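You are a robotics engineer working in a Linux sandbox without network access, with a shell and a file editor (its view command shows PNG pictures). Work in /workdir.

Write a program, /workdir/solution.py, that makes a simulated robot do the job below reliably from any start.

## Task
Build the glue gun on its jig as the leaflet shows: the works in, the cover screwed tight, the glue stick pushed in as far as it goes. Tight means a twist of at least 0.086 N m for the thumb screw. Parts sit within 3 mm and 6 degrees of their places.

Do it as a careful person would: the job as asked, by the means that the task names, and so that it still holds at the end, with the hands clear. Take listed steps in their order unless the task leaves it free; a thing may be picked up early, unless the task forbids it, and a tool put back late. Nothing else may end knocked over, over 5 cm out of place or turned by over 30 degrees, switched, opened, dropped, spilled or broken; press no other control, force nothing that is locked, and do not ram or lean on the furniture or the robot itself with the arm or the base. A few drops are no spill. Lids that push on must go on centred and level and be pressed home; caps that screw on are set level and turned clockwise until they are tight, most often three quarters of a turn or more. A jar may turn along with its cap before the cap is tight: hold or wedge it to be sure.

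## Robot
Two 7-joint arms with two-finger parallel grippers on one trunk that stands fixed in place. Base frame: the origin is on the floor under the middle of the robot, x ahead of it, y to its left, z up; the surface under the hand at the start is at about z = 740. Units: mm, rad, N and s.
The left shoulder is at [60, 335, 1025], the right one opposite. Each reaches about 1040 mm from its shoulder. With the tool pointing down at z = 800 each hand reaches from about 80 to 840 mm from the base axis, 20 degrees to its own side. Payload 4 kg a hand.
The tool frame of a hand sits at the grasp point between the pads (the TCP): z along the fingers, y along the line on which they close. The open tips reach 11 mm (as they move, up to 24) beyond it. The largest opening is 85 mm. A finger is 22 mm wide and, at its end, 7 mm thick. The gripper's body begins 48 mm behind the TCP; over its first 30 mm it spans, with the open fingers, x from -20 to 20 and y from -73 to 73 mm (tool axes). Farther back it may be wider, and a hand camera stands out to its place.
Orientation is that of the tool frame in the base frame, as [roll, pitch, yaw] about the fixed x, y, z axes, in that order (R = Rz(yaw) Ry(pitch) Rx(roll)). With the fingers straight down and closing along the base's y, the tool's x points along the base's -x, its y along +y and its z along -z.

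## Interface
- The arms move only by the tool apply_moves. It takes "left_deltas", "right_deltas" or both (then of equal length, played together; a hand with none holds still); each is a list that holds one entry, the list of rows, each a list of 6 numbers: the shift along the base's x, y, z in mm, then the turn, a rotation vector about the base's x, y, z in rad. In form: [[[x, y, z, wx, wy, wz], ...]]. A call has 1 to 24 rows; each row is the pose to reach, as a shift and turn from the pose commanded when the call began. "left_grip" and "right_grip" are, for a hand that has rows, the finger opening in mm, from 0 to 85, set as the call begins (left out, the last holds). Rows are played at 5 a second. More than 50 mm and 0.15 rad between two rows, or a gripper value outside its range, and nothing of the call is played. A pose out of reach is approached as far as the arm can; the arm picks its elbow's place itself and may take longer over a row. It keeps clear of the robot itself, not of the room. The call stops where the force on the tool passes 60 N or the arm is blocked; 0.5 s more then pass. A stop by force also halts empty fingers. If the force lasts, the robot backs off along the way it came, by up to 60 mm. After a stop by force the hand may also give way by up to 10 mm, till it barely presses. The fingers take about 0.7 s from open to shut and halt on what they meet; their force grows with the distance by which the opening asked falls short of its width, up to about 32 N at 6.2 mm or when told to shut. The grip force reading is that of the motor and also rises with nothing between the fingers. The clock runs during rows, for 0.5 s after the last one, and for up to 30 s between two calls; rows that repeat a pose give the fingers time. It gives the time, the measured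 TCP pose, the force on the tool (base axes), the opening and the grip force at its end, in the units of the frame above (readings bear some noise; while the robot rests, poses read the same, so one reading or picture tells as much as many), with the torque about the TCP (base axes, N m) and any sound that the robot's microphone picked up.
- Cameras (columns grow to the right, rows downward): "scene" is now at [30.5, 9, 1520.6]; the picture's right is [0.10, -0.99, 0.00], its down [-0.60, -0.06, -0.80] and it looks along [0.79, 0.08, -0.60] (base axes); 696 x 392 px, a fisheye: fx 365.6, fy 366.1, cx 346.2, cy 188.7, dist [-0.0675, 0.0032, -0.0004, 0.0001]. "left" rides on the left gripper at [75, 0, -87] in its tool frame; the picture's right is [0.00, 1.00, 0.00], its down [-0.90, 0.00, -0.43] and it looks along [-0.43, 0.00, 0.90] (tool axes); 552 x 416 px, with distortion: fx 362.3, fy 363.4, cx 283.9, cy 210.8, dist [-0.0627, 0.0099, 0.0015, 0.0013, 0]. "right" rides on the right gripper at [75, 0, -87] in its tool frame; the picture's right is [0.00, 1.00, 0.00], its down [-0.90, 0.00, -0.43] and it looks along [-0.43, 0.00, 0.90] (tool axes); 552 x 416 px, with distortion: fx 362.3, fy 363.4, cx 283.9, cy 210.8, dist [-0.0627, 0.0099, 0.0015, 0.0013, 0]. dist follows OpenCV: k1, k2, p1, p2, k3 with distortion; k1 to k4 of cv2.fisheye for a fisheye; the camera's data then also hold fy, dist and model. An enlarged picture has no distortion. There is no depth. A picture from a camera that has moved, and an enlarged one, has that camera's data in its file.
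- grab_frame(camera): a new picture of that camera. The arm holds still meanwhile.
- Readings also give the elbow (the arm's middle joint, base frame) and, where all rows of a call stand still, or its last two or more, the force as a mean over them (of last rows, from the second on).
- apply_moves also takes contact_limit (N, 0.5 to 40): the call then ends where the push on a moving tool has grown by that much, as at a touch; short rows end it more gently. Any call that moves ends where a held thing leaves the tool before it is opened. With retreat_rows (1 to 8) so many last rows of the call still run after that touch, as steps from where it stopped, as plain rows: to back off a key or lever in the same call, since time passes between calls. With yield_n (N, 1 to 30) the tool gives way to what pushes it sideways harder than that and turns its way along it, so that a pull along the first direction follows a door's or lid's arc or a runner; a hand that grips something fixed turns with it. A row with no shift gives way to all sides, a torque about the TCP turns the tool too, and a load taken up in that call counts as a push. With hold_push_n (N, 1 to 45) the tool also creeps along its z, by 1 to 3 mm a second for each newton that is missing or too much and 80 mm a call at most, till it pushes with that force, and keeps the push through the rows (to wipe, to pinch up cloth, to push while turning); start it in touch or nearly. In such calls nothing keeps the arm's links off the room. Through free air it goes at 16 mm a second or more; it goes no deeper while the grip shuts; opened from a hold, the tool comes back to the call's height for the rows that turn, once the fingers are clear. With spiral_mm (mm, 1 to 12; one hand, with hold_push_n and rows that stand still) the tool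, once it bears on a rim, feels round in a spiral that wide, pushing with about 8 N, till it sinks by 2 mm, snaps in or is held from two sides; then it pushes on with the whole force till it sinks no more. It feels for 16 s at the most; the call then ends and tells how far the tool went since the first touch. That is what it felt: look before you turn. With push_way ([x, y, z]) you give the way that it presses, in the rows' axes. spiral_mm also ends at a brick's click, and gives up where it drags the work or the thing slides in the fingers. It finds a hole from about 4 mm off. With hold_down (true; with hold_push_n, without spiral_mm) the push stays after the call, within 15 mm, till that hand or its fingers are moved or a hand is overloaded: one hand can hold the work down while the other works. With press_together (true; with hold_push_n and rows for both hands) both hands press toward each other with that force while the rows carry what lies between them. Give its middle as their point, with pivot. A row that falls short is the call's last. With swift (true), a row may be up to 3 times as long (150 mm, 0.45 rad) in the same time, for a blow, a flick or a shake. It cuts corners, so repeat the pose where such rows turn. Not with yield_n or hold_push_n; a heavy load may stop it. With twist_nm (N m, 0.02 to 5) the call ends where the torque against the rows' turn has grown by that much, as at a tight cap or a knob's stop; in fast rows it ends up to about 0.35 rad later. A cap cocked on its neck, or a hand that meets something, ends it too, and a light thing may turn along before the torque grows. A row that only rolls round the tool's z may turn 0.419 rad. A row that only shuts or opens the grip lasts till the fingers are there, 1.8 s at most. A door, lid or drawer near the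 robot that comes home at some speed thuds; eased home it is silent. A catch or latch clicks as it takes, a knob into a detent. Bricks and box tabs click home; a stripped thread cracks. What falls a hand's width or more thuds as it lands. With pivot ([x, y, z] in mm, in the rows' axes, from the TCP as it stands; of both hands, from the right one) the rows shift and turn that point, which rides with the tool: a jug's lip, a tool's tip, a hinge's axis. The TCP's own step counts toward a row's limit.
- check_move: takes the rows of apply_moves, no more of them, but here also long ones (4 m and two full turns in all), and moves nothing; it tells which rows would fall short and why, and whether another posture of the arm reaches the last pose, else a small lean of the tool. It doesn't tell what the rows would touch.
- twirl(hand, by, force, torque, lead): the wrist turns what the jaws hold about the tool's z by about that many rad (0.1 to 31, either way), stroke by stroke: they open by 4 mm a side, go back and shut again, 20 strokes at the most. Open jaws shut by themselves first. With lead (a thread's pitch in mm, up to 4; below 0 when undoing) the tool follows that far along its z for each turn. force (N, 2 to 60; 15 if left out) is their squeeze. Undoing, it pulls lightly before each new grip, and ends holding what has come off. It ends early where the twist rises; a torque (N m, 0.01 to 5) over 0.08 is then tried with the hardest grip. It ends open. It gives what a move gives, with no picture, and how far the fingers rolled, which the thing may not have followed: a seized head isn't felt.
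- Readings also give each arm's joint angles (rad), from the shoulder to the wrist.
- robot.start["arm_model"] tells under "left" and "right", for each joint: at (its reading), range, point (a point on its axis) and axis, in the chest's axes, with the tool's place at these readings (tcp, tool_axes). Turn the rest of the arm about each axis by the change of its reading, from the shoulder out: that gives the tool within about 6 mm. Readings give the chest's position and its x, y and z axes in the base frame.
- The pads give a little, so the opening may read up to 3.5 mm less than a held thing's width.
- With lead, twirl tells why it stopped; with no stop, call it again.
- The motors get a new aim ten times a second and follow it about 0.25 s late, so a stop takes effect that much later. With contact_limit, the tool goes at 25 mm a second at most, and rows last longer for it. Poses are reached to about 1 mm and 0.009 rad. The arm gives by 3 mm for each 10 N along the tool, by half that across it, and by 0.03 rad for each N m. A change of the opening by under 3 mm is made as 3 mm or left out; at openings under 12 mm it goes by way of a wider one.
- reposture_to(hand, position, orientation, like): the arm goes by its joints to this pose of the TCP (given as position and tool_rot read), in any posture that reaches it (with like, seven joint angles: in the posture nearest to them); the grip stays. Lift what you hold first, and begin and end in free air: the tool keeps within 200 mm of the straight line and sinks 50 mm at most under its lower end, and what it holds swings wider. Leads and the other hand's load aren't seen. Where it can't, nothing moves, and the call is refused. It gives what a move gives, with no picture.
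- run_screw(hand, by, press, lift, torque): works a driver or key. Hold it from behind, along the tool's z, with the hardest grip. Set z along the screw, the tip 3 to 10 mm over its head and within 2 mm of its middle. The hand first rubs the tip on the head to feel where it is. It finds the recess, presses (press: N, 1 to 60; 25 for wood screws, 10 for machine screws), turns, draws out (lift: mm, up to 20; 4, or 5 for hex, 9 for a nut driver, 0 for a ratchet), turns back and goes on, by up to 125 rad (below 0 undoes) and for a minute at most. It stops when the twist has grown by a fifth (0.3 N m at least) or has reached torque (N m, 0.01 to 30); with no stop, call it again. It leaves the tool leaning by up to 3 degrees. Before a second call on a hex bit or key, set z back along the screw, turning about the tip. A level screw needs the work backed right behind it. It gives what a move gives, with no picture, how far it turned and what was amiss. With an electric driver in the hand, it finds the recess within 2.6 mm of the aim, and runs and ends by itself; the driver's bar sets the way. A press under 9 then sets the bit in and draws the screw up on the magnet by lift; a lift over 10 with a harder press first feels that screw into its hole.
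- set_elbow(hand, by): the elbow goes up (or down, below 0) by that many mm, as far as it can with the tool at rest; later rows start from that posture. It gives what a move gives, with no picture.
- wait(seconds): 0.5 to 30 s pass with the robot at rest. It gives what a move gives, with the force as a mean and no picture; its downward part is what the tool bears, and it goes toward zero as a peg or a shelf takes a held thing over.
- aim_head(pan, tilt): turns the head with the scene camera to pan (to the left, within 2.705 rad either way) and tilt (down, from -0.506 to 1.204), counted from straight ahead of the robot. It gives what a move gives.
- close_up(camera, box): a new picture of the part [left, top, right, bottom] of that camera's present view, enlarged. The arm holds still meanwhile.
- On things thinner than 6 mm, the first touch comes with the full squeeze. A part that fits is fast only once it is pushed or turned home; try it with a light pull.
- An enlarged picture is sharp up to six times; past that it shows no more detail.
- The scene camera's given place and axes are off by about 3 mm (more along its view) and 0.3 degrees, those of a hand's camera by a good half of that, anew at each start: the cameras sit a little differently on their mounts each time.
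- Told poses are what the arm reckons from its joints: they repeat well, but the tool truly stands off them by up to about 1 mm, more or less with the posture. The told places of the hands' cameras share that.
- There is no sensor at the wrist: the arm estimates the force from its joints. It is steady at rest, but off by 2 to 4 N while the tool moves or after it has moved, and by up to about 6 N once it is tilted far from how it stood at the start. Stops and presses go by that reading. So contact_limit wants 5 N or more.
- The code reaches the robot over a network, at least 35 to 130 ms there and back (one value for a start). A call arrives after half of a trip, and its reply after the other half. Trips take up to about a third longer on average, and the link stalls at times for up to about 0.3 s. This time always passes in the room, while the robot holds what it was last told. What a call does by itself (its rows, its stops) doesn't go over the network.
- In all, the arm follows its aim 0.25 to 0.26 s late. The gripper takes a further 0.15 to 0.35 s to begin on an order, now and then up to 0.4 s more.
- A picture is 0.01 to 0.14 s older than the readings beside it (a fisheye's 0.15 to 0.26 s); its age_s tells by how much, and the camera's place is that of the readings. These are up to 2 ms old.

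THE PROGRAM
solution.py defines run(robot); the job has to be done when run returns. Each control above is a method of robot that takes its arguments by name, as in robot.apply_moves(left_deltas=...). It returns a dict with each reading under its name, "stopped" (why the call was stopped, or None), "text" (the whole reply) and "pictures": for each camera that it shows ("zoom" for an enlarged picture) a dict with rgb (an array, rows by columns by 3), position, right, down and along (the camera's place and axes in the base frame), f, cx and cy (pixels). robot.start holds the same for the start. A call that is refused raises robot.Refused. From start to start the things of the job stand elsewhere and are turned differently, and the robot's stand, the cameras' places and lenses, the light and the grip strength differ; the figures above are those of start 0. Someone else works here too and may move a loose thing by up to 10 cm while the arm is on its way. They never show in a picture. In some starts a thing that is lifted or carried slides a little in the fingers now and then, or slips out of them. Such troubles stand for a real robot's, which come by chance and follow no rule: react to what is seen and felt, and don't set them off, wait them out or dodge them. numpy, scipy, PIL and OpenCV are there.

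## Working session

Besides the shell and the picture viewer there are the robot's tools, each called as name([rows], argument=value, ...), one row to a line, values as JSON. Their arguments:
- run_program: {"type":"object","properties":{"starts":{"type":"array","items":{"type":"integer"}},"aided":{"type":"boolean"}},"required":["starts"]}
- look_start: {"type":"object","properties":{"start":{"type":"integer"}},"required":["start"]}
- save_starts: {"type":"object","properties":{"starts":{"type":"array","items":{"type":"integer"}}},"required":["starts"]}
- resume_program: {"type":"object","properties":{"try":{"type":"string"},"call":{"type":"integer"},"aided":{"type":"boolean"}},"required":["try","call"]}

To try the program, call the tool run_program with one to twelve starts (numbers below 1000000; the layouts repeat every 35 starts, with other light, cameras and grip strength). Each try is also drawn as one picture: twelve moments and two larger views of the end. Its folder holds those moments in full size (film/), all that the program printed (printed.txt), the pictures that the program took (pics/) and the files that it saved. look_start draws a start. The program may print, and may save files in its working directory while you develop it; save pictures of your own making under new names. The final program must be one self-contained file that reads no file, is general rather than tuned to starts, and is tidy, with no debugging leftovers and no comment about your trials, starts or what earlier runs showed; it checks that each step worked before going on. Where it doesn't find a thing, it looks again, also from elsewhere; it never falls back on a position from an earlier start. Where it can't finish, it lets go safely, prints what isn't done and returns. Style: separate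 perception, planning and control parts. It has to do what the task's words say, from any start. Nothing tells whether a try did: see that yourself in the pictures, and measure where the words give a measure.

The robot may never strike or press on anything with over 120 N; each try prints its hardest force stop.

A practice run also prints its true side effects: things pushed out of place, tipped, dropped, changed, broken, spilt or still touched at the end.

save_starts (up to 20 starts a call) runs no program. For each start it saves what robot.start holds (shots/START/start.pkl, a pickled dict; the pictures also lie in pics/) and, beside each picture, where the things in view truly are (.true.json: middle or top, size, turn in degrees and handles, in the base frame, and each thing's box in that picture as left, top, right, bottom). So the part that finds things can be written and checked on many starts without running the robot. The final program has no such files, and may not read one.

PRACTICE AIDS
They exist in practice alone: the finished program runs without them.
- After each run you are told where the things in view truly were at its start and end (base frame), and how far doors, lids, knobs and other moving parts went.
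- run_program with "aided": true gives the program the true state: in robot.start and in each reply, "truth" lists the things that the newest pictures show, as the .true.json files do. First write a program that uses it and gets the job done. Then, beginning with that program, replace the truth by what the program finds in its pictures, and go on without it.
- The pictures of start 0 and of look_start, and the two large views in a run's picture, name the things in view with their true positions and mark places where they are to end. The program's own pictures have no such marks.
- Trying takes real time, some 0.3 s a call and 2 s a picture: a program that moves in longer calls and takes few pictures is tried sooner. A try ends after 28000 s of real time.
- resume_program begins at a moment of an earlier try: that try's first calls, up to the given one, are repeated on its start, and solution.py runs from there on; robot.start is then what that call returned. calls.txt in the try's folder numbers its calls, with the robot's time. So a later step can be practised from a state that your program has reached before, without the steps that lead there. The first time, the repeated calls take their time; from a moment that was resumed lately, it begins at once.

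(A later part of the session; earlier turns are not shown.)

```bash
cd /workdir && cat src/40_survey.py
```

```text
# ======================================================================================
# Perception: where the things are
# ======================================================================================


class Thing:
    """One of the things of the job, and the pose in which it was last seen."""

    def __init__(self, name, kind):
        self.name, self.kind, self.shape = name, kind, kind.shape
        self.pose, self.sure, self.placed = None, False, False
        self.guesses = []

    @property
    def centre(self):
        return apply(self.pose, self.shape.centre)

    @property
    def swings(self):
        """Whether it sits on a pin, so that a touch may have turned it since it was seen."""
        return self.name == "trigger" and self.placed

    def overlaps(self, shape, T):
        """Whether a good part of the main body of the shape at T lies inside this thing."""
        body = shape.points[shape.owner[shape.edge] == 0]
        core = apply(inverse(self.pose) @ T, 0.6 * body[::3] + 0.4 * shape.solids[0].centre)
        return (np.min([s.distance(core) for s in self.shape.solids], axis=0) < 1).mean() > 0.25


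class World:
    def __init__(self):
        self.things = {name: Thing(name, KINDS[name]) for name in KINDS if name != "screw"}
        self.screws = [Thing(f"screw {i + 1}", KINDS["screw"]) for i in range(len(BOSSES))]
        self.things.update({screw.name: screw for screw in self.screws})
        self.clutter = []

    def __getitem__(self, name):
        return self.things[name]

    @property
    def uppermost(self):
        """The half of the gun that can be seen from above."""
        return self["cover" if self["cover"].placed else "housing"]

    @property
    def middle(self):
        """The middle of the work place."""
        jig = self["jig"].pose
        return np.array([620, 0, JIG_TOP]) if jig is None else apply(jig, JIG_MIDDLE)

    def in_reach(self, point):
        """Whether a hand can get to a point: on the table, and not at or behind the leaflet."""
        if self["leaflet"].pose is not None:
            behind, aside, _ = apply(inverse(self["leaflet"].pose), point)
            if behind > -9 and abs(aside) < 220:
                return False
        return 280 < point[0] < 900 and abs(point[1] - self.middle[1]) < 490

    def known(self, *left_out):
        return [t for t in self.things.values() if t.pose is not None and t not in left_out]

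    def bodies(self, *left_out):
        return [(t.shape, t.pose) for t in self.known(*left_out)] + self.clutter

    def near(self, point, radius, *left_out):
        return [t for t in self.known(*left_out)
                if np.linalg.norm(apply(t.pose, t.shape.points) - point, axis=1).min() < radius]

    def taken(self, shape, T, *left_out):
        """Whether a small thing at T would lie inside another."""
        return any(t.overlaps(shape, T) for t in self.known(*left_out)
                   if t.name not in ("housing", "leaflet") and not t.swings)

    def threaded(self, T):
        """Whether the stick, lying at T, runs into the opening in the gun's rear."""
        x, y, z = apply(inverse(T) @ self["housing"].pose, (REAR_WALL, 0, BORE))
        return np.hypot(y, z) < 6.5 and abs(x) < 100

    def move(self, thing, T):
        """Note a new pose of a thing; the housing and what is fitted to it move as one."""
        change = T @ np.linalg.inv(thing.pose)
        together = [t for t in self.known() if t.placed]
        for t in together if thing.placed else [thing]:
            t.pose = change @ t.pose
        if thing.placed and max(gap(self["jig"].pose, self["housing"].pose)) > 3:
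            self["jig"].pose = self["housing"].pose

    @contextmanager
    def gun_as_one(self):
        """Treat the housing and what is fitted to it as one loose thing for a while."""
        gun, before = Thing("gun", whole_gun(self["cover"].placed)), self.uppermost.pose
        fitted = {thing: thing.pose for thing in self.known() if thing.placed}
        self.things["gun"], gun.pose = gun, before
        for thing in fitted:
            thing.pose = None
        try:
            yield gun
        finally:
            del self.things["gun"]
            for thing, T in fitted.items():
                thing.pose = T
            if gun.pose is not None:
                self.move(self.uppermost, level_at(gun.pose, before[2, 3]))

    def blockers(self, thing, point):
        """What may hide a thing that lies at the point; whatever it stands on is sunk a little."""
        return [(t.shape, moved(t.pose, -0.8 * Z * (t.name in FIXTURES)), 0.0)
                for t in self.near(point, thing.shape.reach + 25, thing)]


class Relief:
    """How high things reach above each spot of the table, with a margin around them."""

    CORNER, CELL, CELLS = np.array([200, -650]), 0.5, (1400, 2600)

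    def __init__(self, bodies, margin):
        solids = [(apply(T, s.corners), s.radius + margin) for shape, T in bodies
                  if shape is not KINDS["leaflet"].shape for s in shape.solids]
        ring = circle((0, 0, 0), Z, 2, 12)[:, :2]
        self.heights = np.full(self.CELLS[::-1], TABLE + margin, np.float32)
        for corners, radius in sorted(solids, key=lambda solid: solid[0][:, 2].max() + solid[1]):
            grown = (corners[:, None, :2] + ring * radius).reshape(-1, 2)
            hull = cv2.convexHull(np.round((grown - self.CORNER) / self.CELL).astype(np.int32))
            cv2.fillConvexPoly(self.heights, hull, corners[:, 2].max() + radius)

    @classmethod
    def cells(cls, points):
        x, y = (np.clip((points[..., i] - cls.CORNER[i]) / cls.CELL + 0.5, 0, cls.CELLS[i] - 1)
                .astype(np.int32) for i in (0, 1))
        return y * cls.CELLS[0] + x

    def under(self, points):
        return self.heights.take(self.cells(points))

    def settled(self, kind, T, eye):
        """The pose at which a thing that looks like T from the eye lies on something."""
        ray = apply(T, kind.shape.centre) - eye
        for floor in (COVER_TOP + JIG_TOP, *FLOORS):
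            T = moved(T, ray * (floor - kind.shape.base(T)) / ray[2])
            borne = abs(self.under(apply(T, kind.shape.points)) - floor) < 2
            if borne.mean() > 2.5 / max(kind.shape.reach, 20):
                break
        return T


def find_large(thing, floor, spots, span, rivals, world, wide, look):
    """Find a large thing within span of the spots but off its rivals, and measure it enlarged."""
    kind, best, results = thing.kind, [], []
    shunned = [t.centre for t in world.known() if t.name in rivals]
    found = [(score, T) for spot in spots
             for score, T in match(kind, [wide], spot, span, [floor], attitudes(kind, wide.cell))
             if all(np.linalg.norm(apply(T, kind.shape.centre) - point) > 90 for point in shunned)]
    for score, T in sorted(found, key=lambda item: -item[0]):
        if score > 0.6 * max(item[0] for item in found) and all(max(gap(T, P)) > 20 for P in best):
            best.append(T)
    for T in best[:3] + thing.guesses[:1]:
        centre = apply(T, kind.shape.centre)
        view, others = look(centre, 1.15 * kind.shape.reach), world.blockers(thing, centre)
        flat, ray = refine(kind, T, [view], 12, 3, 4, others), centre - view.eye
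        share, length = evidence(kind.shape, flat, [view], others)
        results.append((length, moved(flat, ray * (floor - kind.shape.bottom(flat)) / ray[2])))
        if share < 0.45 and thing.name not in FIXTURES:
            T = match(kind, [Cues(view, centre, 2.5)], centre, 35, FLOORS[::2], leanings(T))[0][1]
            T = fit(kind.shape, T, [view], (8, 8, 8, 0.1, 0.1, 0.1), (4, *FAR_REACHES))
            results.append((evidence(kind.shape, T, [view])[1], T))
    thing.guesses = [T for length, T in sorted(results, key=lambda item: -item[0]) if length > 0]
    thing.pose = next(iter(thing.guesses), None)


def find_fixtures(world, wide, look):
    """Find the housing on its jig, the cover, the boards and the leaflet."""
    cues = Cues(wide, wide.cast(wide.middle, TABLE), 4.0)

    def search(name, floor, rivals, spots=None, span=40):
        if world[name].pose is None:
            if spots is None:
                spots = [spot for _, spot in cues.spots(KINDS[name], floor) if world.in_reach(spot)]
            find_large(world[name], floor, spots, span, rivals, world, cues, look)

    search("housing", JIG_TOP, ["cover"])
    if world["jig"].pose is None:
        world["jig"].pose = world["housing"].pose
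    everywhere = np.array(list(itertools.product((460, 700), range(-480, 481, 240), [BOARD_TOP])))
    search("cover", BOARD_TOP, ["housing"], everywhere, 124)
    search("right board", TABLE, ["jig", "left board"])
    search("left board", TABLE, ["jig", "right board"])
    search("leaflet", TABLE, [], [world.middle + (260, 0, 100)], 160)


def find_clutter(world, wide):
    """Mounds that stand for the large things on the table that are no part of the job."""
    cell, mounds = 5.0, []
    points = grid(np.arange(330, 950, cell), np.arange(-700, 700, cell), TABLE)
    covered = colour_maps(wide.sample(wide.light, points))["table"] < 0.3
    known = [(t.shape, t.pose, 8.0) for t in world.known()]
    covered &= wide.sees(points.reshape(-1, 3), known).reshape(covered.shape)
    depth = cell * cv2.distanceTransform(covered.astype(np.uint8), cv2.DIST_L2, 5)
    for least, rim, height in ((35, 35, 50), (45, 20, 125)):
        count, labels = cv2.connectedComponents((depth > least).astype(np.uint8))
        for k in range(1, count):
            grown = np.vstack(points[labels == k][:, None] + circle(0 * Z, Z, 2 * rim, 8))[:, :2]
            mound = prism(grown[ConvexHull(grown).vertices], TABLE, TABLE + height, "table")
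            mounds.append((Shape([mound], (), 1000), np.eye(4)))
    return mounds


def sightings(world, parts, views):
    """Scored poses of whatever looks like one of the parts, by its colours and then its edges."""
    bodies, found = world.bodies(*parts), []
    relief = Relief(bodies, 0.0)
    hiding = [(t.shape, t.pose, -1.0) for t in world.known(*parts)
              if t.name in ("leaflet", "cover", "housing")]
    cues = [Cues(view, view.cast(view.size / 2, BOARD_TOP), 1.2, bodies) for view in views]
    for kind, count in Counter(part.kind for part in parts).items():
        likely = [(9.0, apply(world["right board"].pose, CRADLE))] * (kind.name == "stick")
        spots = [(response, spot, c) for c in cues
                 for response, spot in c.spots(kind, BOARD_TOP) + likely
                 if world.in_reach(spot) and relief.under(spot) < CRUISE - 25
                 and c.view.frames(spot) and c.view is min(views, key=lambda v: v.off_centre(spot))]
        for _, spot, c in sorted(spots, key=lambda item: -item[0])[:4 + 3 * count]:
            span = 8 + 0.5 * kind.shape.reach
            for _, T in match(kind, [c], spot, span, [BOARD_TOP], attitudes(kind, c.cell))[:2]:
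                T = relief.settled(kind, T, c.view.eye)
                T = fit(kind.shape, T, [c.view], (2, 2, 0.01, 1e-4, 1e-4, 0.1), (2, 1.5, 1, 1))
                if world.in_reach(apply(T, kind.shape.centre)):
                    found.append((c.votes(kind.shape, T, hiding).item(), kind, T))
    return [item for item in found if item[0] > 0.5 * item[1].shape.reach]


def find_parts(world, parts, batches):
    """Give each of the parts its likeliest poses in batches of views; no two share a place."""
    found = [item for views in batches for item in sightings(world, parts, views)]
    for part in parts:
        part.pose, part.sure, part.guesses = None, False, []
    for _, kind, T in sorted(found, key=lambda item: -item[0]):
        if not world.taken(kind.shape, T):
            wanted = [part for part in parts if part.kind is kind]
            for part in [part for part in wanted if part.pose is None][:1] or wanted:
                if all(gap(T, P)[0] > 12 for P in part.guesses):
                    part.guesses.append(T)
                    part.pose = part.guesses[0]
    find_parts.found = found  # DBG


def colour_share(shape, T, cues, others):
    """The share of a shape's outline that has its colour on the inside."""
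    shares = []
    for c in cues:
        trace = Trace(c.view, shape, T, others)
        inside = np.round(c.place(trace.points - 1.5 * trace.side)).astype(int) + c.BORDER
        tints = np.array([c.layer(s.colour) for s in shape.solids])[trace.owner]
        shares.extend(c.maps[tints, inside[:, 1], inside[:, 0]][trace.outline])
    return np.mean(shares) if shares else 0.0


def flattened(kind, T):
    """The pose near T in which a part could rest on a flat top."""
    ups = np.array([(T @ S)[:3, :3] @ rest[2, :3] for S in kind.symmetries for rest in kind.rests])
    centre = apply(T, kind.shape.centre)
    return shift(*centre) @ tipped(ups[ups[:, 2].argmax()], Z) @ shift(*-centre) @ T


def seatings(world, part):
    """The poses near a part's last one in which the gun holds it: on a pin, in a hole or a bore."""
    poses = []
    if part.name == "trigger":
        poses = [seat_of("trigger") @ turn(Z, angle) @ part.kind.rests[0]
                 for angle in range(-28, 29, 4)]
    elif part.name == "stick" and world["cover"].placed:
        poses = [stick_at(tip, droop) for tip in np.arange(STICK_HOME, REAR_WALL, 7)
                 for droop in ((0, 2.2, 4.4, 6.6) if tip > 30 else (0,))]
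    elif part.kind.name == "screw" and world["cover"].placed:
        poses = [screw_at(boss, rise) for boss in BOSSES for rise in (0, 1.5, 3, THREAD, 7, 9.5)]
    poses = [world["housing"].pose @ T for T in poses]
    return [T for T in poses
            if np.linalg.norm(apply(T, part.shape.centre) - part.centre) < 12 + part.shape.reach]


def measure_part(world, part, views):
    """The pose of a part that lies near its last one, however it is turned; None if it is gone.

    Of the poses that explain the pictures about equally well, a seated one, a flat one and the
    one in which the part was left are preferred; one that leans on nothing is unlikely.
    Glossy and colourless parts take on the colours around them, so less is asked of their own;
    only its colour tells the stick from the two edges of a plate.
    """
    kind, shape, spot, large = part.kind, part.shape, part.centre, part.shape.reach > 60
    around, others = world.near(spot, 70, part), world.blockers(part, spot)
    known = [(t.shape, t.pose) for t in around if t.placed or t.name in FIXTURES]
    span, bottom, results = 13 + shape.reach / 5, shape.bottom(part.pose), []
    relief = Relief([(t.shape, t.pose) for t in around], 1.5)
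    cell = np.clip(shape.reach / 24, 0.8, 1.6)
    cues = [Cues(view, spot, cell, known) for view in views]

    def note(T, odds, seated=False):
        share, length = evidence(shape, T, views, others)
        distance, angle = gap(kind.nearest(T, part.pose), part.pose)
        expected = seated or part.sure and distance < 4 and angle < 25
        if part.name in BORED and length > 0:
            odds *= bore_odds(shape, T, views, others)
        if part.name == "stick" and length > 0:
            odds *= colour_share(shape, T, cues, others)
        results.append(((length + 10) * odds * (1 + 0.2 * expected), share, expected, T))

    def ranked():
        return sorted(results, key=lambda result: -result[0])

    def consider(T, flat, reaches=FAR_REACHES if shape.reach > 25 else NEAR_REACHES):
        lean = 1e-3 if flat else 0.15
        T = fit(shape, T, views, (3, 3, 3, lean, lean, 0.15), reaches, others, 0.4)
        note(T, 1.12 if flat else 1.0 if np.ptp(relief.under(apply(T, shape.points))) > 2 else 0.8)

    for seat in seatings(world, part):
        T = fit(shape, seat, views, (max(0.2, shape.reach / 25 - 1), 0.2, 0.5, 0.004, 0.004, 0.04),
                FAR_REACHES if large else NEAR_REACHES, others, 0.4,
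                world["housing"].pose[:3, :3])
        seated = part.name != "stick" or world.threaded(T)
        note(T, 1.25 if seated else 1.0, seated)
    shut_in, best = bool(results) and part.name in WORKS and world["cover"].placed, part.pose
    for leaning in (False, True):
        if shut_in:
            break
        if leaning:
            cell *= 1.5
            cues = [Cues(view, spot, cell, known) for view in views]
        floors = np.arange(max(TABLE - 3, bottom - 0.8 * span), bottom + 0.8 * span, cell)
        turned = leanings(best) if leaning and large else attitudes(kind, cell, leaning)
        found = match(kind, cues, spot, span, floors, turned, () if leaning else others)
        for T in [T for _, T in found] + [part.pose if leaning else flattened(kind, part.pose)]:
            consider(T, not leaning)
        for T in ranked()[0][-1] @ CUBE_TURNS if part.name in BORED else ():
            consider(T, gap(flattened(kind, T), T)[1] < 2)
        for *_, T in ranked()[:2]:
            consider(T, False)
            consider(flattened(kind, results[-1][-1]), True, NEAR_REACHES[-3:])
        _, share, _, T = ranked()[0]
        if share > 0.6:
            break
        best = T if large else found[0][1]
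        spot, span = apply(best, shape.centre), max(9, shape.reach / 4)
        bottom = shape.bottom(best) - 12 * large
    _, share, expected, T = ranked()[0]
    glossy = kind.name in SHELLS or kind.name == "screw" and world.uppermost in around
    tinged = 0.15 * (shape.solids[0].colour in ("black", "grey") and share > 0.52)
    colour = max(colour_share(shape, T, cues, others) + tinged, 0.38 * glossy) + 0.2 * expected
    part.quality = share, colour, leaning  # DBG
    taken = not large and not expected and world.taken(shape, T, part)
    there = share > 0.3 and colour > 0.25 and share + colour > 0.85
    return kind.rolled(T) if there and not taken else None


def lying_flat(world, part):
    """The part's pose set flat on the floor under it, if that is how it lies."""
    T = flattened(part.kind, part.pose)
    under = Relief(world.bodies(part), 0.0).under(apply(T, part.shape.points))
    drop = min([floor - part.shape.base(T) for floor in FLOORS if (abs(under - floor) < 1).any()],
               key=abs, default=np.inf)
    level = gap(T, part.pose)[1] < max(1.0, 40 / part.shape.reach)
    return moved(T, drop * Z) if level and abs(drop) < 2.6 else None


def remeasure_around(world, part, views):
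    """Correct the poses of the loose things near a part from views of it."""
    for thing in world.near(part.centre, part.shape.reach + 30, part):
        if not thing.placed and thing.name not in ("jig", "housing", "leaflet"):
            shape, others = thing.shape, world.blockers(thing, part.centre)
            T = fit(shape, thing.pose, views, (2, 2, 0.5, 0.002, 0.002, 2 / shape.reach),
                    FAR_REACHES, others, 0.4)
            share, length = evidence(shape, T, views, others)
            if share > 0.45 and length > max(15, evidence(shape, thing.pose, views, others)[1]):
                thing.pose = T


def measure_held(part, hand, view, doubt):
    """The pose of a part that the hand holds; it may have turned or slid between the pads."""
    shape, pads = part.shape, apply(hand, (0, 0, tip_depth(0) - 6))
    lever = max(shape.reach / 20, 1)

    def best(starts, spread):
        poses = [fit(shape, T, [view], spread, NEAR_REACHES, axes=hand[:3, :3]) for T in starts]
        return max([(*evidence(shape, T, [view]), T) for T in poses], key=lambda result: result[1])

    swivels = (0, 4, -4, 8, -8) if part.name == "trigger" else (0,)
    firm = best([part.pose @ turn(Z, angle) for angle in swivels],
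                (0.8, 0.8, 0.4, 0.02 / lever, 0.03 / lever, 0.03))
    starts, poor = [firm[2]], firm[0] < (0.7 if doubt else 0.52)
    upright = unit(np.cross(hand[:3, 1], pads - view.eye))
    for distance, angle in itertools.product(range(-9, 10, 3), (-18, 0, 18)) if poor else ():
        swung = turn_about(pads, hand[:3, 1], angle / lever) @ firm[2]
        starts.append(moved(swung, distance * upright))
    slid = best(starts, (3, 0.8, 3, 0.02 / lever, 0.15 / lever, 0.03))
    part.quality = firm[:2], slid[:2]  # DBG
    has_slid = slid[0] > max(0.45, firm[0] + 0.1) and slid[1] > 1.2 * firm[1] + 4
    return slid[2] if has_slid else firm[2]


def measure_droop(cover, stick, hand, view):
    """The pose of the held stick from a side view of it and the gun.

    The hand's own camera cannot tell whether the stick has swung up or down between the pads.
    """
    shape, pads = stick.shape, apply(hand, (0, 0, tip_depth(0) - 6))
    view.pose = cover.pose @ inverse(refine(cover.kind, cover.pose, [view], 9, 1.5, 1)) @ view.pose
    cues, results = [Cues(view, stick.centre, 1.2)], []
    for angle in np.arange(-8, 8.1, 0.8):
        T = fit(shape, turn_about(pads, hand[:3, 1], angle) @ stick.pose, [view],
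                (0.5, 0.2, 1, 1e-3, 0.01, 1e-3), NEAR_REACHES[1:], axes=hand[:3, :3])
        results.append((evidence(shape, T, [view])[0] * colour_share(shape, T, cues, ()), T))
    share, T = max(results, key=lambda result: result[0])
    swung = np.linalg.norm(apply(T, shape.corners) - apply(stick.pose, shape.corners), axis=1)
    stick.quality = share, apply(T, (-75 * X, 75 * X)) - apply(stick.pose, (-75 * X, 75 * X)), T  # DBG
    return T if share > 0.3 and swung.max() > 2.2 else stick.pose


def remeasure_anchor(world, anchor, point, views):
    """Correct the pose of a flat thing of known height from views of the place at a point.

    The views are then corrected in turn; returns by how much they were raised.
    """
    shape, height = anchor.shape, anchor.pose[2, 3]
    others = [(t.shape, t.pose, 0.5) for t in world.near(point, 110, anchor)
              if t.shape.bottom(t.pose) > shape.bottom(anchor.pose) + 1 and t.name != "leaflet"]

    def rated(T):
        return (*evidence(shape, T, views, others), T)

    def fitted(offset, reaches):
        return rated(fit(shape, moved(anchor.pose, offset), views, (1, 1, 1, 0.001, 0.001, 0.01),
                         reaches, others, 0.4 * (len(views) - 1)))

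    def better(old, *new):
        return max([old] + [item for item in new if item[0] > old[0] + 0.03], key=lambda r: r[1])

    best = fitted(0 * Z, NEAR_REACHES)
    if best[0] < 0.75:
        best = better(best, *(fitted(step, NEAR_REACHES[2:]) for step in circle(0 * Z, Z, 4, 6)))
    if best[0] < 0.55:
        best = better(best, rated(refine(anchor.kind, anchor.pose, views, 6, 1.5, 1, others)))
    if best[0] < 0.45 and len(views) > 1:
        far = rated(refine(anchor.kind, anchor.pose, views, 45, 9, 1, others))
        best = better(best, far) if far[0] > 0.5 and far[1] > 120 else best
    share, _, T = best
    anchor.quality = best[:2]  # DBG
    if share < 0.3:
        return 0.0
    world.move(anchor, level_at(T, height))
    for view in views:
        seen = fit(shape, T, [view], (0.4, 0.4, 0.2, 1e-4, 1e-4, 0.002), (0.6, 0.4, 0.3), others)
        view.pose = anchor.pose @ inverse(seen) @ view.pose
    return height - T[2, 3]


def knurl_phase(view, top):
    """How the 18 lobes of a screw's head stand, as a complex number; top is its upper middle."""
    angle = np.linspace(0, 2 * np.pi, 360, endpoint=False)
    ring = np.c_[np.cos(angle), np.sin(angle), 0 * angle]
    points = np.array([top + radius * ring - depth * Z
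                       for radius, depth in ((7.2, 0), (7.6, 0.4), (7.9, 1), (7.9, 3), (7.9, 5))])
    tone = np.log(view.sample(view.light, points) + 0.01)
    tone -= gaussian_filter1d(tone, 12, axis=1, mode="wrap")
    return np.einsum("rac,a->rc", tone, np.exp(18j * angle)).ravel() / len(angle)


def alike(first, second):
    """1 if the lobes stand the same in two pictures, -1 if they have turned by half a lobe."""
    return np.vdot(first, second).real / (np.linalg.norm(first) * np.linalg.norm(second) + 1e-12)
```

```bash
cd /workdir && cat dev/dbg.py; sed -n 1,60p runs/066_start350/log.txt | cut -c1-200
```

```text
# ---- development hooks ----
import time, pickle, traceback, resource, base64, zlib
np.set_printoptions(precision=1, suppress=True, linewidth=200)
cv2.setNumThreads(1)
LOG = open("log.txt", "w"); REC = open("rec.pkl", "wb"); CLOCK = [0.0, 0]; PICS = []; JOB = []; T0 = time.time(); RESUME = None; LAST = None
def d6(A, B): return difference(A, B) * [1, 1, 1, 57.3, 57.3, 57.3]
def fmt(x):
    if isinstance(x, (tuple, list)): return "(" + " ".join(map(fmt, x)) + ")"
    return "%.2f" % x if isinstance(x, (float, np.floating)) else str(x)
def log(*a): print("%4d c%d" % tuple(CLOCK), *map(fmt, a), file=LOG, flush=True)
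def note(view, items, tag):
    im = (np.clip(view.light * 1.3, 0, 1) ** (1 / 2.2) * 255).astype(np.uint8)
    for shape, T in items:
        t = Trace(view, shape, T)
        for u, o in zip(view.project(t.points), t.outline): cv2.circle(im, (int(u[0] * 16), int(u[1] * 16)), 12, (255, 0, 255) if o else (0, 255, 255), -1, cv2.LINE_AA, 4)
    cv2.putText(im, "%d %s" % (len(PICS), tag), (5, 20), 0, .7, (255, 0, 0), 2); cv2.imwrite("n%03d.jpg" % len(PICS), im[..., ::-1]); PICS.append(tag); return "n%d" % (len(PICS) - 1)
def hook(owner, name):
    def deco(f):
        orig = owner[name] if isinstance(owner, dict) else getattr(owner, name)
        g = lambda *a, **k: f(orig, *a, **k)
        if isinstance(owner, dict): owner[name] = g
        else: setattr(owner, name, g)
    return deco
def snap(w): return {n: (t.pose, t.sure, t.placed, list(t.guesses)) for n, t in w.things.items()}, [sh.solids[0].corners for sh, _ in w.clutter]
def record(what, views, **k):
    pickle.dump(dict(what=what, call=CLOCK[1], side=JOB[0].bench.arm.side, world=snap(JOB[0].world), views=[dict(jpg=v.jpg, gain=v.gain, pose=v.pose, focal=v.focal, middle=v.middle, hand=getattr(v, "hand", None)) for v in views], **k), REC); REC.flush()
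@hook(View, "__init__")
def _(f, s, picture, correction, gain): f(s, picture, correction, gain); s.jpg, s.gain = cv2.imencode(".jpg", picture["rgb"], [cv2.IMWRITE_JPEG_QUALITY, 98, cv2.IMWRITE_JPEG_SAMPLING_FACTOR, cv2.IMWRITE_JPEG_SAMPLING_FACTOR_444])[1], gain
@hook(Arm, "look")
def _(f, s, *a): v = f(s, *a); v.hand = s.pose, s.width; return v
class Spy:
    def __init__(self, robot): self._r = robot
    def __getattr__(self, n):
        f = getattr(self._r, n)
        if not callable(f) or n == "Refused": return f
        def g(**k):
            CLOCK[1] += 1; r = f(**k); CLOCK[0] = r.get("time", CLOCK[0])
            extra = [l for l in r["text"].split("\n") if l and not l.startswith(("left", "right", "time", "chest", "head", "stopped")) and n == "apply_moves"]
            extra = [l for l in extra if "so far" not in l]
            if r.get("stopped") and ("contact_limit" not in k or "row's line" not in r["stopped"]) or any("sound" in l or "heard" in l for l in extra): log("   !", n, str(r.get("stopped"))[:110], [l[:110] for l in extra])
            for side in SIGNS:
                if side + "_deltas" in k: TORQ.append((r[side + "_ft_torque"][2], r[side + "_grasp_force"]))
                if side + "_deltas" in k or k.get("hand") == side: print(CLOCK[1], side, *r[side + "_position"], *r[side + "_tool_rot"], *r[side + "_elbow"], *r[side + "_joint angles"], file=TRC, flush=True)
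            return r
        return g
TORQ = []
TRC = open("trace.txt", "w")
G = globals()
@hook(G, "measure_part")
def _(f, w, p, views):
    record("part", views, name=p.name); before = p.centre; T = f(w, p, views); P = p.pose if T is None else T
    log("  measure", p.name, "ok" if T is not None else "NOTFOUND", p.quality, "at", apply(P, p.shape.centre), "moved", apply(P, p.shape.centre) - before, "up", P[2, :3].round(2).tolist(), [note(v, [(p.shape, P)], p.name) for v in views]); return T
@hook(G, "measure_held")
def _(f, p, hand, view, doubt):
    record("held", [view], name=p.name, doubt=doubt); T = f(p, hand, view, doubt); d = d6(inverse(hand) @ T, inverse(hand) @ p.pose); log("  held", p.quality, d, note(view, [(p.shape, T)], "held " + p.name)); return T
@hook(G, "remeasure_anchor")
def _(f, w, a, point, views):
    record("anchor", views, name=a.name, point=point); P = a.pose; r = f(w, a, point, views); log("  anchor", a.name, a.quality, d6(a.pose, P)[[0, 1, 5]], "rise", r, note(views[0], [(a.shape, a.pose)], "anchor") if a.quality[0] < .5 else ""); return r
@hook(G, "sightings")
def _(f, w, parts, views): record("find", views, names=[p.name for p in parts]); return f(w, parts, views)
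@hook(G, "find_parts")
def _(f, w, parts, batches):
    f(w, parts, batches); sc = lambda T: int(next(s for s, _, P in find_parts.found if P is T))
    log("find_parts", [(p.name, p.centre.round(), [sc(T) for T in p.guesses[:3]]) for p in parts if p.pose is not None], *(["MISSING", p.name] for p in parts if p.pose is None))
@hook(G, "find_large")
def _(f, t, *a): f(t, *a); log("find_large", t.name, [apply(T, t.shape.centre).round() for T in t.guesses] or "MISSING")
@hook(G, "plan_scoop")
def _(f, *a): p = f(*a); log(" SCOOP", p and (p.side, p.width, p.cost)); return p
@hook(G, "plan_transfer")
def _(f, kind, *a):
    t = time.process_time(); p = f(kind, *a); tl = lambda T: int(np.degrees(np.arccos(min(1, -(T @ p.grasp)[2, 2]))))
    if p is None: record("noplan", [], name=kind.name, T=a[0], goal=a[1].poses)
    log(" plan", kind.name, p and (p.side, p.width, "final" if p.final else "stage", p.cost, tl(p.start), tl(p.end)) or "NONE", "%.1fs" % (time.process_time() - t)); return p
@hook(G, "plan_strokes")
def _(f, *a): p = f(*a); log(" strokes", p and (p.side, p.sweep, p.tilt)); return p
@hook(G, "knurl_phase")
def _(f, view, top): record("knurl", [view], top=top); note(view, [], "knurl"); return f(view, top)
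@hook(G, "alike")
def _(f, a, b): r = f(a, b); log("  alike", r, np.linalg.norm(a), np.linalg.norm(b), "n%d" % (len(PICS) - 1)); return r
@hook(Handler, "pick")
def _(f, s, part, tr):
    part.quality = None; r = f(s, part, tr); log(" pick" if r else " PICK FAILED", part.quality, "width", s.arm.width, "" if r else s.arm.last); return r
@hook(Arm, "jaws")
def _(f, s, w):
    r = f(s, w)
    if w == 0: s.last = r
    return r
Arm.last = None
@hook(Handler, "stroke")
def _(f, s, *a):
    TORQ.clear(); r = f(s, *a)
    if not r: log("  STROKE FAILED", s.arm.last, s.arm.width)
    if a[2] == 50: log("  twist", s.arm.side, [tuple(round(float(x), 3) for x in q) for q in TORQ])
    return r
@hook(Handler, "lower")
def _(f, s, T, b):
    h = f(s, T, b); log("  lower", h, "xy", d6(s.arm.pose, s.hand_for(T))[[0, 1, 3, 4, 5]], "F", s.arm.force); return h
@hook(Handler, "lay_down")
def _(f, s): log(" LAY DOWN", s.arm.width); return f(s)
TRACE = [False]
@hook(Arm, "follow")
def _(f, s, poses, *a, **k):
    r = f(s, poses, *a, **k)
    if TRACE[0] and not k.get("free"): log("    at", apply(inverse(JOB[0].gun), s.pose[:3, 3]), "F", s.force, "stop" if r else "")
    return r
for _n in ("press", "drive", "swing", "thread"):
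    @hook(Handler, _n)
    def _(f, s, *a, _n=_n): log(" " + _n); TRACE[0] = True; r = f(s, *a); TRACE[0] = False; return r
@hook(Arm, "feel")
def _(f, s, poses, force):
    c = CLOCK[1]; r = f(s, poses, force)
    if CLOCK[1] - c > int(np.ceil(len(poses) / 22)): log("   feel again", CLOCK[1] - c, r, s.force)
    return r
@hook(Search, "__init__")
def _(f, s, sight, play): f(s, sight, play); s.u = unit(sight * (1, 1, 0)); s.n = 0; s.el = np.degrees(np.arccos(unit(sight)[2]))
@hook(Search, "next_aim")
def _(f, s):
    a = f(s); s.n += 1
    if s.n > 1: log("  peck", s.n, "toward camera %.1f aside %.1f" % (a @ s.u, a @ np.cross(Z, s.u)), "ray", s.el)
    return a
@hook(Arm, "bear_down")
def _(f, s, force): p = s.pose; f(s, force); log("  bear down", s.side, d6(s.pose, p), "F", s.force, "tilt", np.degrees(np.arccos(-s.pose[2, 2])))
@hook(Job, "error")
def _(f, s, p, place):
    e = f(s, p, place); key = (CLOCK[1], p.name)
    if np.linalg.norm(e[0]) < (160 if p.name == "stick" else 25) and key != getattr(s, "key", None): s.key = key; log("  error", p.name, e, getattr(p, "heights", ""))
    return e
@hook(Arm, "travel")
def _(f, s, goal, *a):
    r = f(s, goal, *a)
    if not r: log("  TRAVEL SHORT", s.side, d6(s.pose, goal), "goal", goal[:3, 3], np.array(posture(s.side, goal)), "roll", s.roll)
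    return r
@hook(Arm, "calibrate")
def _(f, s): r = f(s); log("calibrate", s.side, r, d6(s.correction, np.eye(4)), s.gain); return r
@hook(Job, "trouble_with")
def _(f, s, action):
    r = f(s, action)
    if r:
        log("TROUBLE", "".join(traceback.format_exception(r))[-600:] if not isinstance(r, Stuck) else r)
        if not RETRY: raise r
    return r
RETRY = True
def slim(c): return {k: (dict(v, rgb=None) if k == "lens" else v) for k, v in c.__dict__.items() if k != "robot"}
@hook(Job, "steps")
def _(f, s):
    steps = list(f(s)); names = [n for n, _ in steps]
    for name, step in steps[names.index(RESUME["name"]) + 1 if RESUME else 0:names.index(LAST) + 1 if LAST else None]:
        def g(name=name, step=step):
            log("==", name); step(); b = s.bench
            pickle.dump(dict(name=name, clock=list(CLOCK), world=snap(s.world), arms={k: slim(a) for k, a in b.arms.items()}, head=slim(b.head), side=b.arm.side), open("state%d.pkl" % CLOCK[1], "wb"))
        yield name, g
def revive(cls, d, robot): o = cls.__new__(cls); o.__dict__.update(d); o.robot = robot; return o
def make_job(robot):
    if not RESUME: return Job(robot)
    job = Job.__new__(Job); b = job.bench = Bench.__new__(Bench); b.robot, b.world = robot, World(); CLOCK[:] = RESUME["clock"]
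    b.arms = {k: revive(Arm, d, robot) for k, d in RESUME["arms"].items()}; b.arm, b.head = b.arms[RESUME["side"]], revive(Head, RESUME["head"], robot)
    for n, v in RESUME["world"][0].items(): t = b.world[n]; t.pose, t.sure, t.placed, t.guesses = v
    b.world.clutter = [(Shape([Solid(*np.split(c, 2), 0.0, "table")], (), 1000), np.eye(4)) for c in RESUME["world"][1]]
    job.world, job.hands = b.world, Handler(b); return job
def run(robot):
    job = make_job(Spy(robot)); JOB.append(job)
    try: G.get("experiment", Job.run)(job)
    except Exception: print(traceback.format_exc()[-300:])
    log("== end"); print("t %d calls %d real %d cpu %d MB %d" % (*CLOCK, time.time() - T0, time.process_time(), resource.getrusage(0).ru_maxrss / 1024))
@hook(G, "measure_droop")
def _(f, cover, stick, hand, view):
    record("droop", [view], hand=hand); P = view.pose; T = f(cover, stick, hand, view); q = stick.quality
    log("  droop", q[0], "tip", q[1][0], "end", q[1][1], "USED" if T is not stick.pose else "", "head", apply(view.pose @ inverse(P), stick.centre) - stick.centre, note(view, [(stick.shape, q[2]), (cover.shape, cover.pose)], "droop")); return T
   7 c7 calibrate left 0.77 [-0.7 -3.6 -3.7 -0.1 -0.  -0. ] [1.  1.  0.9]
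  11 c12 calibrate right 0.78 [ 0.7 -0.3  4.1 -0.1 -0.   0.1] [0.6 0.7 0.7]
  15 c17 find_large housing ([674. -21. 765.])
  15 c18 find_large cover ([ 666. -271.  756.])
  15 c20 find_large right board ([ 688. -266.  752.] [ 688. -266.  752.])
  15 c22 find_large left board ([680. 216. 748.] [683. 216. 748.])
  15 c23 find_large leaflet ([913. -16. 872.])
  37 c49 find_parts ((sleeve [744. 289. 758.] (97)) (heater [777. 152. 758.] (122 32 29)) (guide [696. 171. 758.] (103 14 14)) (carriage [750. 232. 758.] (57 16 15)) (pilot light [780. 289. 761.] (42 
  37 c49 == check open
  72 c53   anchor jig (0.71 673.95) [ 0.5  0.1 -0. ] rise 0.24 
  72 c53   measure gun ok (0.70 0.65 False) at [673.1 -26.4 765.4] moved [0.5 0.1 0.7] up (-0.00 0.00 1.00) (n0 n1)
  72 c53   OFF (0.12 0.61 0.76)
  72 c53 == cover
  90 c57   measure cover ok (0.56 0.38 True) at [ 666.  -277.6  756. ] moved [ 1.3 -1.4  0.6] up (-0.00 0.00 1.00) (n2 n3)
 102 c61   measure cover ok (0.57 0.58 True) at [ 666.2 -277.7  755.8] moved [ 0.2 -0.1  0.3] up (0.00 0.00 1.00) (n4 n5)
 102 c61  plan cover (right 42.50 final 1.95 0 0) 0.1s
 123 c67  pick ((0.76 361.76) (0.26 0.48)) width 42.20 
 125 c69   held ((0.78 250.78) (0.78 252.64)) [-0.3 -0.6 -0.2 -0.1  0.1  0. ] n6
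 125 c69   anchor housing (0.85 116.88) [-0.1 -0.3  0.1] rise 0.23 
 130 c71   lower 1.60 xy [0.3 0.5 0.3 0.2 0.1] F [-1.2 -2.   6.6]
 138 c74   lower 0.20 xy [ 0.9  0.4  0.3 -0.3 -0. ] F [ 0.4 -0.3  3.7]
 146 c81   anchor jig (0.60 447.90) [-1.5 -1.5  0.2] rise 1.26 
 146 c81   measure cover ok (0.55 0.58 True) at [673.4 -25.9 776.7] moved [-0.1  0.5  1.7] up (0.00 -0.00 1.00) (n7 n8)
 146 c81   error cover ([-0.7  0.3  2.3] [-0.  -0.  -0.2]) [2.3 2.3 2.4]
 146 c81  plan cover (right 42.50 final 0.75 0 0) 0.0s
 163 c86  pick ((0.83 416.85) (1.39 0.54)) width 42.20 
 165 c88   held ((0.79 254.14) (0.80 259.97)) [ 0.2 -0.7  0.6 -0.  -0.2  0. ] n9
 165 c88   anchor housing (0.81 114.50) [ 0.3  0.3 -0.2] rise 0.06 
 170 c90   lower 0.47 xy [ 0.8  0.4 -0.1 -0.2 -0. ] F [ 0.5 -0.7  3.4]
 177 c93   lower 0.27 xy [ 0.1  0.4 -0.1 -0.2 -0.3] F [ 1.1 -1.1  1.7]
 186 c100   anchor jig (0.63 475.31) [-0.  -0.1  0.1] rise 1.00 
 186 c100   measure cover ok (0.55 0.58 True) at [672.7 -26.  776.8] moved [-1.1 -0.   2.3] up (0.00 0.00 1.00) (n10 n11)
 186 c100   error cover ([-0.8 -0.7  2.5] [ 0.  -0.   0.4]) [2.5 2.5 2.5]
 186 c100  plan cover (right 42.50 final 0.75 0 0) 0.0s
 202 c105  pick ((0.85 433.06) (1.15 0.38)) width 42.20 
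 203 c107   held ((0.79 254.21) (0.79 256.75)) [-0.3 -0.6  1.5  0.   0.3 -0. ] n12
 203 c107   anchor housing (0.85 126.93) [0.  0.2 0.1] rise 0.12 
 208 c109   lower 1.72 xy [ 0.2  0.1  0.1 -0.   0. ] F [-0.6 -2.4  6. ]
 216 c112   lower 0.62 xy [ 0.7  0.4  0.1 -0.7 -0.1] F [-0.6 -1.8  3.5]
 224 c119   anchor jig (0.58 421.88) [-0.1 -0.3 -0. ] rise 0.43 
 224 c119   measure cover ok (0.56 0.58 True) at [673.  -25.9 777.1] moved [-0.5 -0.   1.7] up (0.00 -0.00 1.00) (n13 n14)
 224 c119   error cover ([-0.3 -0.4  2.7] [-0. -0. -0.]) [2.7 2.7 2.7]
 224 c119  plan cover (right 42.50 final 0.75 0 0) 0.0s
 239 c124  pick ((0.82 402.74) (1.31 0.72)) width 42.20 
 240 c126   held ((0.79 256.30) (0.79 258.08)) [-0.7 -0.7  0.6  0.1 -0.  -0.1] n15
 240 c126   anchor housing (0.86 122.91) [0.  0.  0.1] rise 0.19 
 245 c128   lower 0.71 xy [ 0.5 -0.2 -0.2 -0.5  0.2] F [-1.  -0.6  4.4]
 253 c131   lower 0.21 xy [ 0.5  0.1 -0.3 -0.4 -0.2] F [-1.3 -0.8  2.9]
 262 c138   anchor jig (0.60 449.55) [ 0.2  0.1 -0. ] rise 0.29 
 262 c138   measure cover ok (0.57 0.58 True) at [674.1 -26.2 777. ] moved [0.  0.1 2.4] up (0.00 -0.00 1.00) (n16 n17)
 262 c138   error cover ([-0.1  0.7  2.6] [-0. -0. -0.]) [2.6 2.6 2.7]
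 262 c138  plan cover (right 42.50 final 0.75 0 0) 0.0s
 279 c143  pick ((0.83 415.01) (1.25 0.69)) width 42.20 
 281 c145   held ((0.78 253.90) (0.79 258.70)) [-0.1 -0.6  0.9  0.1  0.1 -0. ] n18
 281 c145   anchor housing (0.86 120.74) [ 0.3  0.2 -0.1] rise 0.13 
 286 c147   lower 0.97 xy [ 0.5 -0.1  0.1 -0.3  0.1] F [-0.5 -0.7  4.6]
 293 c150   lower 0.77 xy [ 0.6  0.1 -0.2 -0.4  0.1] F [-1.  -2.4  3.4]
 302 c157   anchor jig (0.60 443.50) [-0.2  0.1  0. ] rise 0.10 
 302 c157   measure cover ok (0.54 0.58 True) at [673.8 -25.8 777. ] moved [-0.6  0.2  1.9] up (0.00 -0.00 1.00) (n19 n20)
 302 c157   error cover ([-0.4  0.1  2.7] [-0.  -0.   0.1]) [2.7 2.7 2.7]
```

```bash
cd /workdir && for s in 353 354 356 358 360 361; do echo "#### $s"; grep -E "OFF|KNOCK|==|error cover|TROUBLE|anchor jig" runs/066_start$s/log.txt | cut -c1-200 | head -30; done
```

```text
#### 353
  41 c51 == check open
  76 c55   anchor jig (0.68 606.74) [ 0.9  0.  -0.1] rise 0.77 
  76 c55   OFF (0.22 0.69 0.75)
  76 c55 == cover
 145 c83   anchor jig (0.66 517.59) [ 0.4  0.2 -0. ] rise 0.51 
 145 c83   error cover ([-0.7 -0.1  0.5] [-0.  0.  0.]) [0.5 0.5 0.5]
 145 c83 == check shut
 154 c87   anchor jig (0.69 497.96) [-0.1  0.   0. ] rise 0.27 
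 154 c87   OFF (0.40 0.56 0.60)
 154 c87 == KNOCK [ 3.9 -0.7  0.   0.   0.   0.6]
 183 c101   anchor jig (0.64 428.11) [ 0.  -0.5 -0.1] rise -0.11 
 183 c101   OFF (9.44 8.77 8.90)
 197 c108   anchor jig (0.59 10.58) [ 0.3 -0.3  0.2] rise 0.45 
 211 c117   anchor jig (0.67 469.34) [-0.4  0.3 -0.2] rise -0.06 
 211 c117   OFF (0.58 0.72 0.82)
 211 c117 == stick
 231 c128 == bias 0
 231 c128 == end
#### 354
  42 c51 == check open
  78 c55   anchor jig (0.73 726.77) [ 1.4  0.8 -0.2] rise -0.07 
  78 c55   OFF (0.16 0.62 0.66)
  78 c55 == KNOCK [-1.9  3.5  0.   0.   0.  -0.9]
 110 c68   anchor jig (0.69 694.69) [-0.1 -0.2  0. ] rise -0.26 
 110 c68   OFF (4.74 0.57 6.42)
 145 c75   anchor jig (0.88 97.37) [ 0.  -0.2  0.1] rise 0.14 
 161 c84   anchor jig (0.77 826.75) [-0.1  0.1 -0.1] rise -0.01 
 161 c84   OFF (0.72 0.75 0.83)
 161 c84 == cover
 294 c156   anchor jig (0.70 530.14) [0.4 0.5 0.1] rise 0.34 
 294 c156   error cover ([ 0.4 -0.6  0.6] [ 0.  -0.  -0.2]) [0.6 0.6 0.6]
 294 c156 == check shut
 303 c160   anchor jig (0.71 554.32) [-0.  -0.2 -0. ] rise 0.27 
 303 c160   OFF (1.44 0.77 0.82)
 303 c160 == KNOCK [-24.2 -38.2   0.    0.    0.  -10.9]
 329 c173   anchor jig (0.61 381.17) [-0.1 -0.   0. ] rise 0.18 
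 329 c173   OFF (77.80 -1.29 14.17)
 351 c180   anchor jig (0.63 65.83) [-0.1 -0.4 -0.1] rise 0.26 
 366 c189   anchor jig (0.69 469.50) [0.1 0.4 0.1] rise 0.15 
 366 c189   OFF (1.37 0.78 0.86)
 366 c189 == stick
 392 c200 == bias 0
 392 c200 == end
#### 356
  41 c52 == check open
  77 c56   anchor jig (0.74 724.84) [-0.   0.1  0.1] rise 0.71 
  77 c56   OFF (0.19 0.67 0.71)
  77 c56 == cover
 144 c83   anchor jig (0.69 597.15) [0.2 1.  0.1] rise 0.55 
 144 c83   error cover ([-0.1  0.8  0.8] [ 0.  -0.  -0.1]) [0.8 0.8 0.8]
 144 c83 == check shut
 154 c87   anchor jig (0.71 610.31) [0.1 0.1 0. ] rise 0.40 
 154 c87   OFF (1.09 0.87 0.90)
 154 c87 == KNOCK [-2.6 -3.   0.   0.   0.   2. ]
 186 c101   anchor jig (0.72 566.07) [-0.  -1.1 -0.1] rise 0.51 
 186 c101   OFF (5.95 0.84 11.25)
 200 c108   anchor jig (0.90 70.94) [-0.8  0.   0.1] rise 0.27 
 215 c117   anchor jig (0.75 599.58) [ 0.4 -0.1 -0.1] rise 0.59 
 215 c117   OFF (0.51 0.74 0.81)
 215 c117 == stick
 251 c131 == bias 0
 251 c131 == end
#### 358
  40 c52 == check open
  74 c56   anchor jig (0.73 711.65) [-0.1 -0.1  0. ] rise 0.90 
  74 c56   OFF (0.23 0.65 0.71)
  74 c56 == cover
 134 c81   anchor jig (0.58 433.81) [ 0.2  0.5 -0.1] rise 0.11 
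 134 c81   error cover ([ 0.4 -0.2  0.8] [ 0.  -0.   0.1]) [0.8 0.8 0.8]
 134 c81 == check shut
 145 c85   anchor jig (0.60 441.94) [-0.1 -0.1 -0. ] rise 0.04 
 145 c85   OFF (0.52 0.83 0.87)
 145 c85 == KNOCK [ -0.6 -52.7   0.    0.    0.   10.1]
 174 c99   anchor jig (0.69 586.11) [ 0.  -0.1  0.2] rise 0.60 
 191 c106   anchor jig (0.75 727.38) [-0.  -0.2 -0. ] rise 0.82 
 191 c106   OFF (67.14 8.98 9.04)
 205 c113   anchor jig (0.89 69.91) [-0.2 -0.   0.1] rise 0.07 
 219 c122   anchor jig (0.75 664.79) [ 0.1  0.2 -0.1] rise 0.85 
 219 c122   OFF (0.39 0.67 0.69)
 219 c122 == stick
 244 c134 == bias 0
 244 c134 == end
#### 360
  42 c51 == check open
  78 c55   anchor jig (0.72 694.91) [1.1 1.5 0.9] rise 1.25 
  78 c55   OFF (0.12 0.57 0.59)
  78 c55 == cover
 130 c76   anchor jig (0.60 242.70) [ 0.3 -0.2  0.1] rise 1.66 
 196 c117   anchor jig (0.54 352.09) [ 0.1  0.  -0. ] rise 1.46 
 196 c117   OFF (0.14 0.60 0.63)
 239 c137   anchor jig (0.57 418.78) [ 0.1 -0.2  0. ] rise 1.12 
 239 c137   error cover ([-0.1  0.1  0.7] [0.  0.  0.1]) [0.7 0.7 0.7]
 239 c137 == check shut
 249 c141   anchor jig (0.58 406.51) [ 0.2 -0.   0. ] rise 0.09 
 249 c141   OFF (0.39 0.85 0.89)
 249 c141 == KNOCK [ 3.8 -1.2  0.   0.   0.   0.9]
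 281 c155   anchor jig (0.72 611.52) [-0.2  0.6 -0.1] rise 0.75 
 281 c155   OFF (6.17 0.69 9.36)
 298 c162   anchor jig (0.87 67.52) [-1.1 -0.   0.1] rise 0.37 
 313 c171   anchor jig (0.70 585.21) [ 1.   0.1 -0.1] rise 0.81 
 313 c171   OFF (0.82 0.61 0.65)
 313 c171 == stick
 340 c183 == bias 0
 340 c183 == end
#### 361
  40 c52 == check open
  78 c56   anchor jig (0.77 806.14) [ 0.   1.8 -0. ] rise 1.11 
  78 c56   OFF (0.13 0.69 0.72)
  78 c56 == cover
 150 c86   anchor jig (0.70 606.66) [ 0.3 -0.3  0. ] rise 0.21 
 150 c86   error cover ([ 0.2 -0.2  0.8] [-0. -0.  0.]) [0.7 0.8 0.8]
 150 c86 == check shut
 160 c90   anchor jig (0.71 604.02) [0.1 0.1 0. ] rise -0.04 
 160 c90   OFF (0.48 0.78 0.87)
 160 c90 == KNOCK [-3.8  1.4  0.   0.   0.  -0.1]
 189 c104   anchor jig (0.76 604.54) [-0.2  0.3 -0. ] rise 0.50 
 189 c104   OFF (5.24 0.82 14.48)
 210 c113   anchor jig (0.79 38.08) [-0.  -0.2  0.1] rise 0.49 
 225 c122   anchor jig (0.71 632.93) [ 0.  -0.3 -0.1] rise 0.24 
 225 c122   OFF (0.60 0.56 0.62)
 225 c122 == stick
 251 c134 == bias 0
 251 c134 == end
```

```bash
cd /workdir && cat dev/replay.py; cat dev/build.sh; python - <<'E'
import cv2,numpy as np
ims=[cv2.imread('runs/066_start350/n%03d.jpg'%i) for i in (7,8)]
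print([i.shape for i in ims])
cv2.imwrite('tmp/a.png',np.hstack(ims))
E
grep -n "jig" src/20_models.py
```

```text
exec(open('/workdir/dev/lib.py').read())
class Past:
    def __init__(s,run):
        s.d='/workdir/runs/'+run; s.start=pickle.load(open('/workdir/shots/%s/start.pkl'%run.split('start')[1],'rb'))
        s.calls=[int(l.split()[0]) for l in open(s.d+'/calls.txt') if 'close_up' in l]
        s.pics=dict(zip(s.calls,sorted(glob.glob(s.d+'/pics/*_zoom.png'),key=lambda p:int(p.split('/')[-1].split('_')[0]))))
        s.arms={}; s.queue=list(s.calls)
        for side in SIGNS:
            a=s.arms[side]=Arm(s,side)
            a.close_up=lambda *_,a=a: s.pic(a,s.queue.pop(0))
            def jaws(w,a=a): a.width=w; return w
            a.jaws=jaws; s.pic(a,s.queue[0]); print(side,a.calibrate(),d6(a.correction,np.eye(4)),a.gain)
    def pic(s,a,c):
        p=s.pics[c]; d=json.load(open(p[:-3]+'json')); d['rgb']=cv2.imread(p)[...,::-1]
        a.pose=camera_pose(d)@inverse(a.mount); return d
    def view(s,c,width=85,side='right'):
        a=s.arms[side]; a.width=width; s.queue=[c]; v=a.look(0,0); v.hand=a.pose; return v
def gun_world(x,y):
    w=World(); G=shift(x+62,y-8+1.5,JIG_TOP)@turn(Z,-89.3)
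    for n,T in [('housing',np.eye(4)),('jig',np.eye(4)),('cover',shift(z=COVER_TOP))]+[(n,seat_of(n)) for n in WORKS]:
        w[n].pose,w[n].placed,w[n].sure=G@T,n!='jig',True
    return w
#!/bin/bash
# usage: build.sh [extra files appended]; without extras the '# DBG' lines are dropped
cd /workdir
python - "$@" <<'P'
import sys,glob
text="\n\n\n".join(open(f).read().strip("\n") for f in sorted(glob.glob("src/*.py")))+"\n"
if len(sys.argv)==1: text="".join(l for l in text.splitlines(True) if not l.endswith("# DBG\n"))
open("solution.py","w").write(text+"".join(open(f).read() for f in sys.argv[1:]))
P
python -m py_compile solution.py && wc -l solution.py
[(417, 552, 3), (417, 552, 3)]
2:# Models. The gun's frame: x to the rear, y away from the handle, z up from the jig
60:def jig_shape():
193:        Kind("jig", jig_shape()),
226:FIXTURES = ("jig", "housing", "leaflet", "left board", "right board")
```

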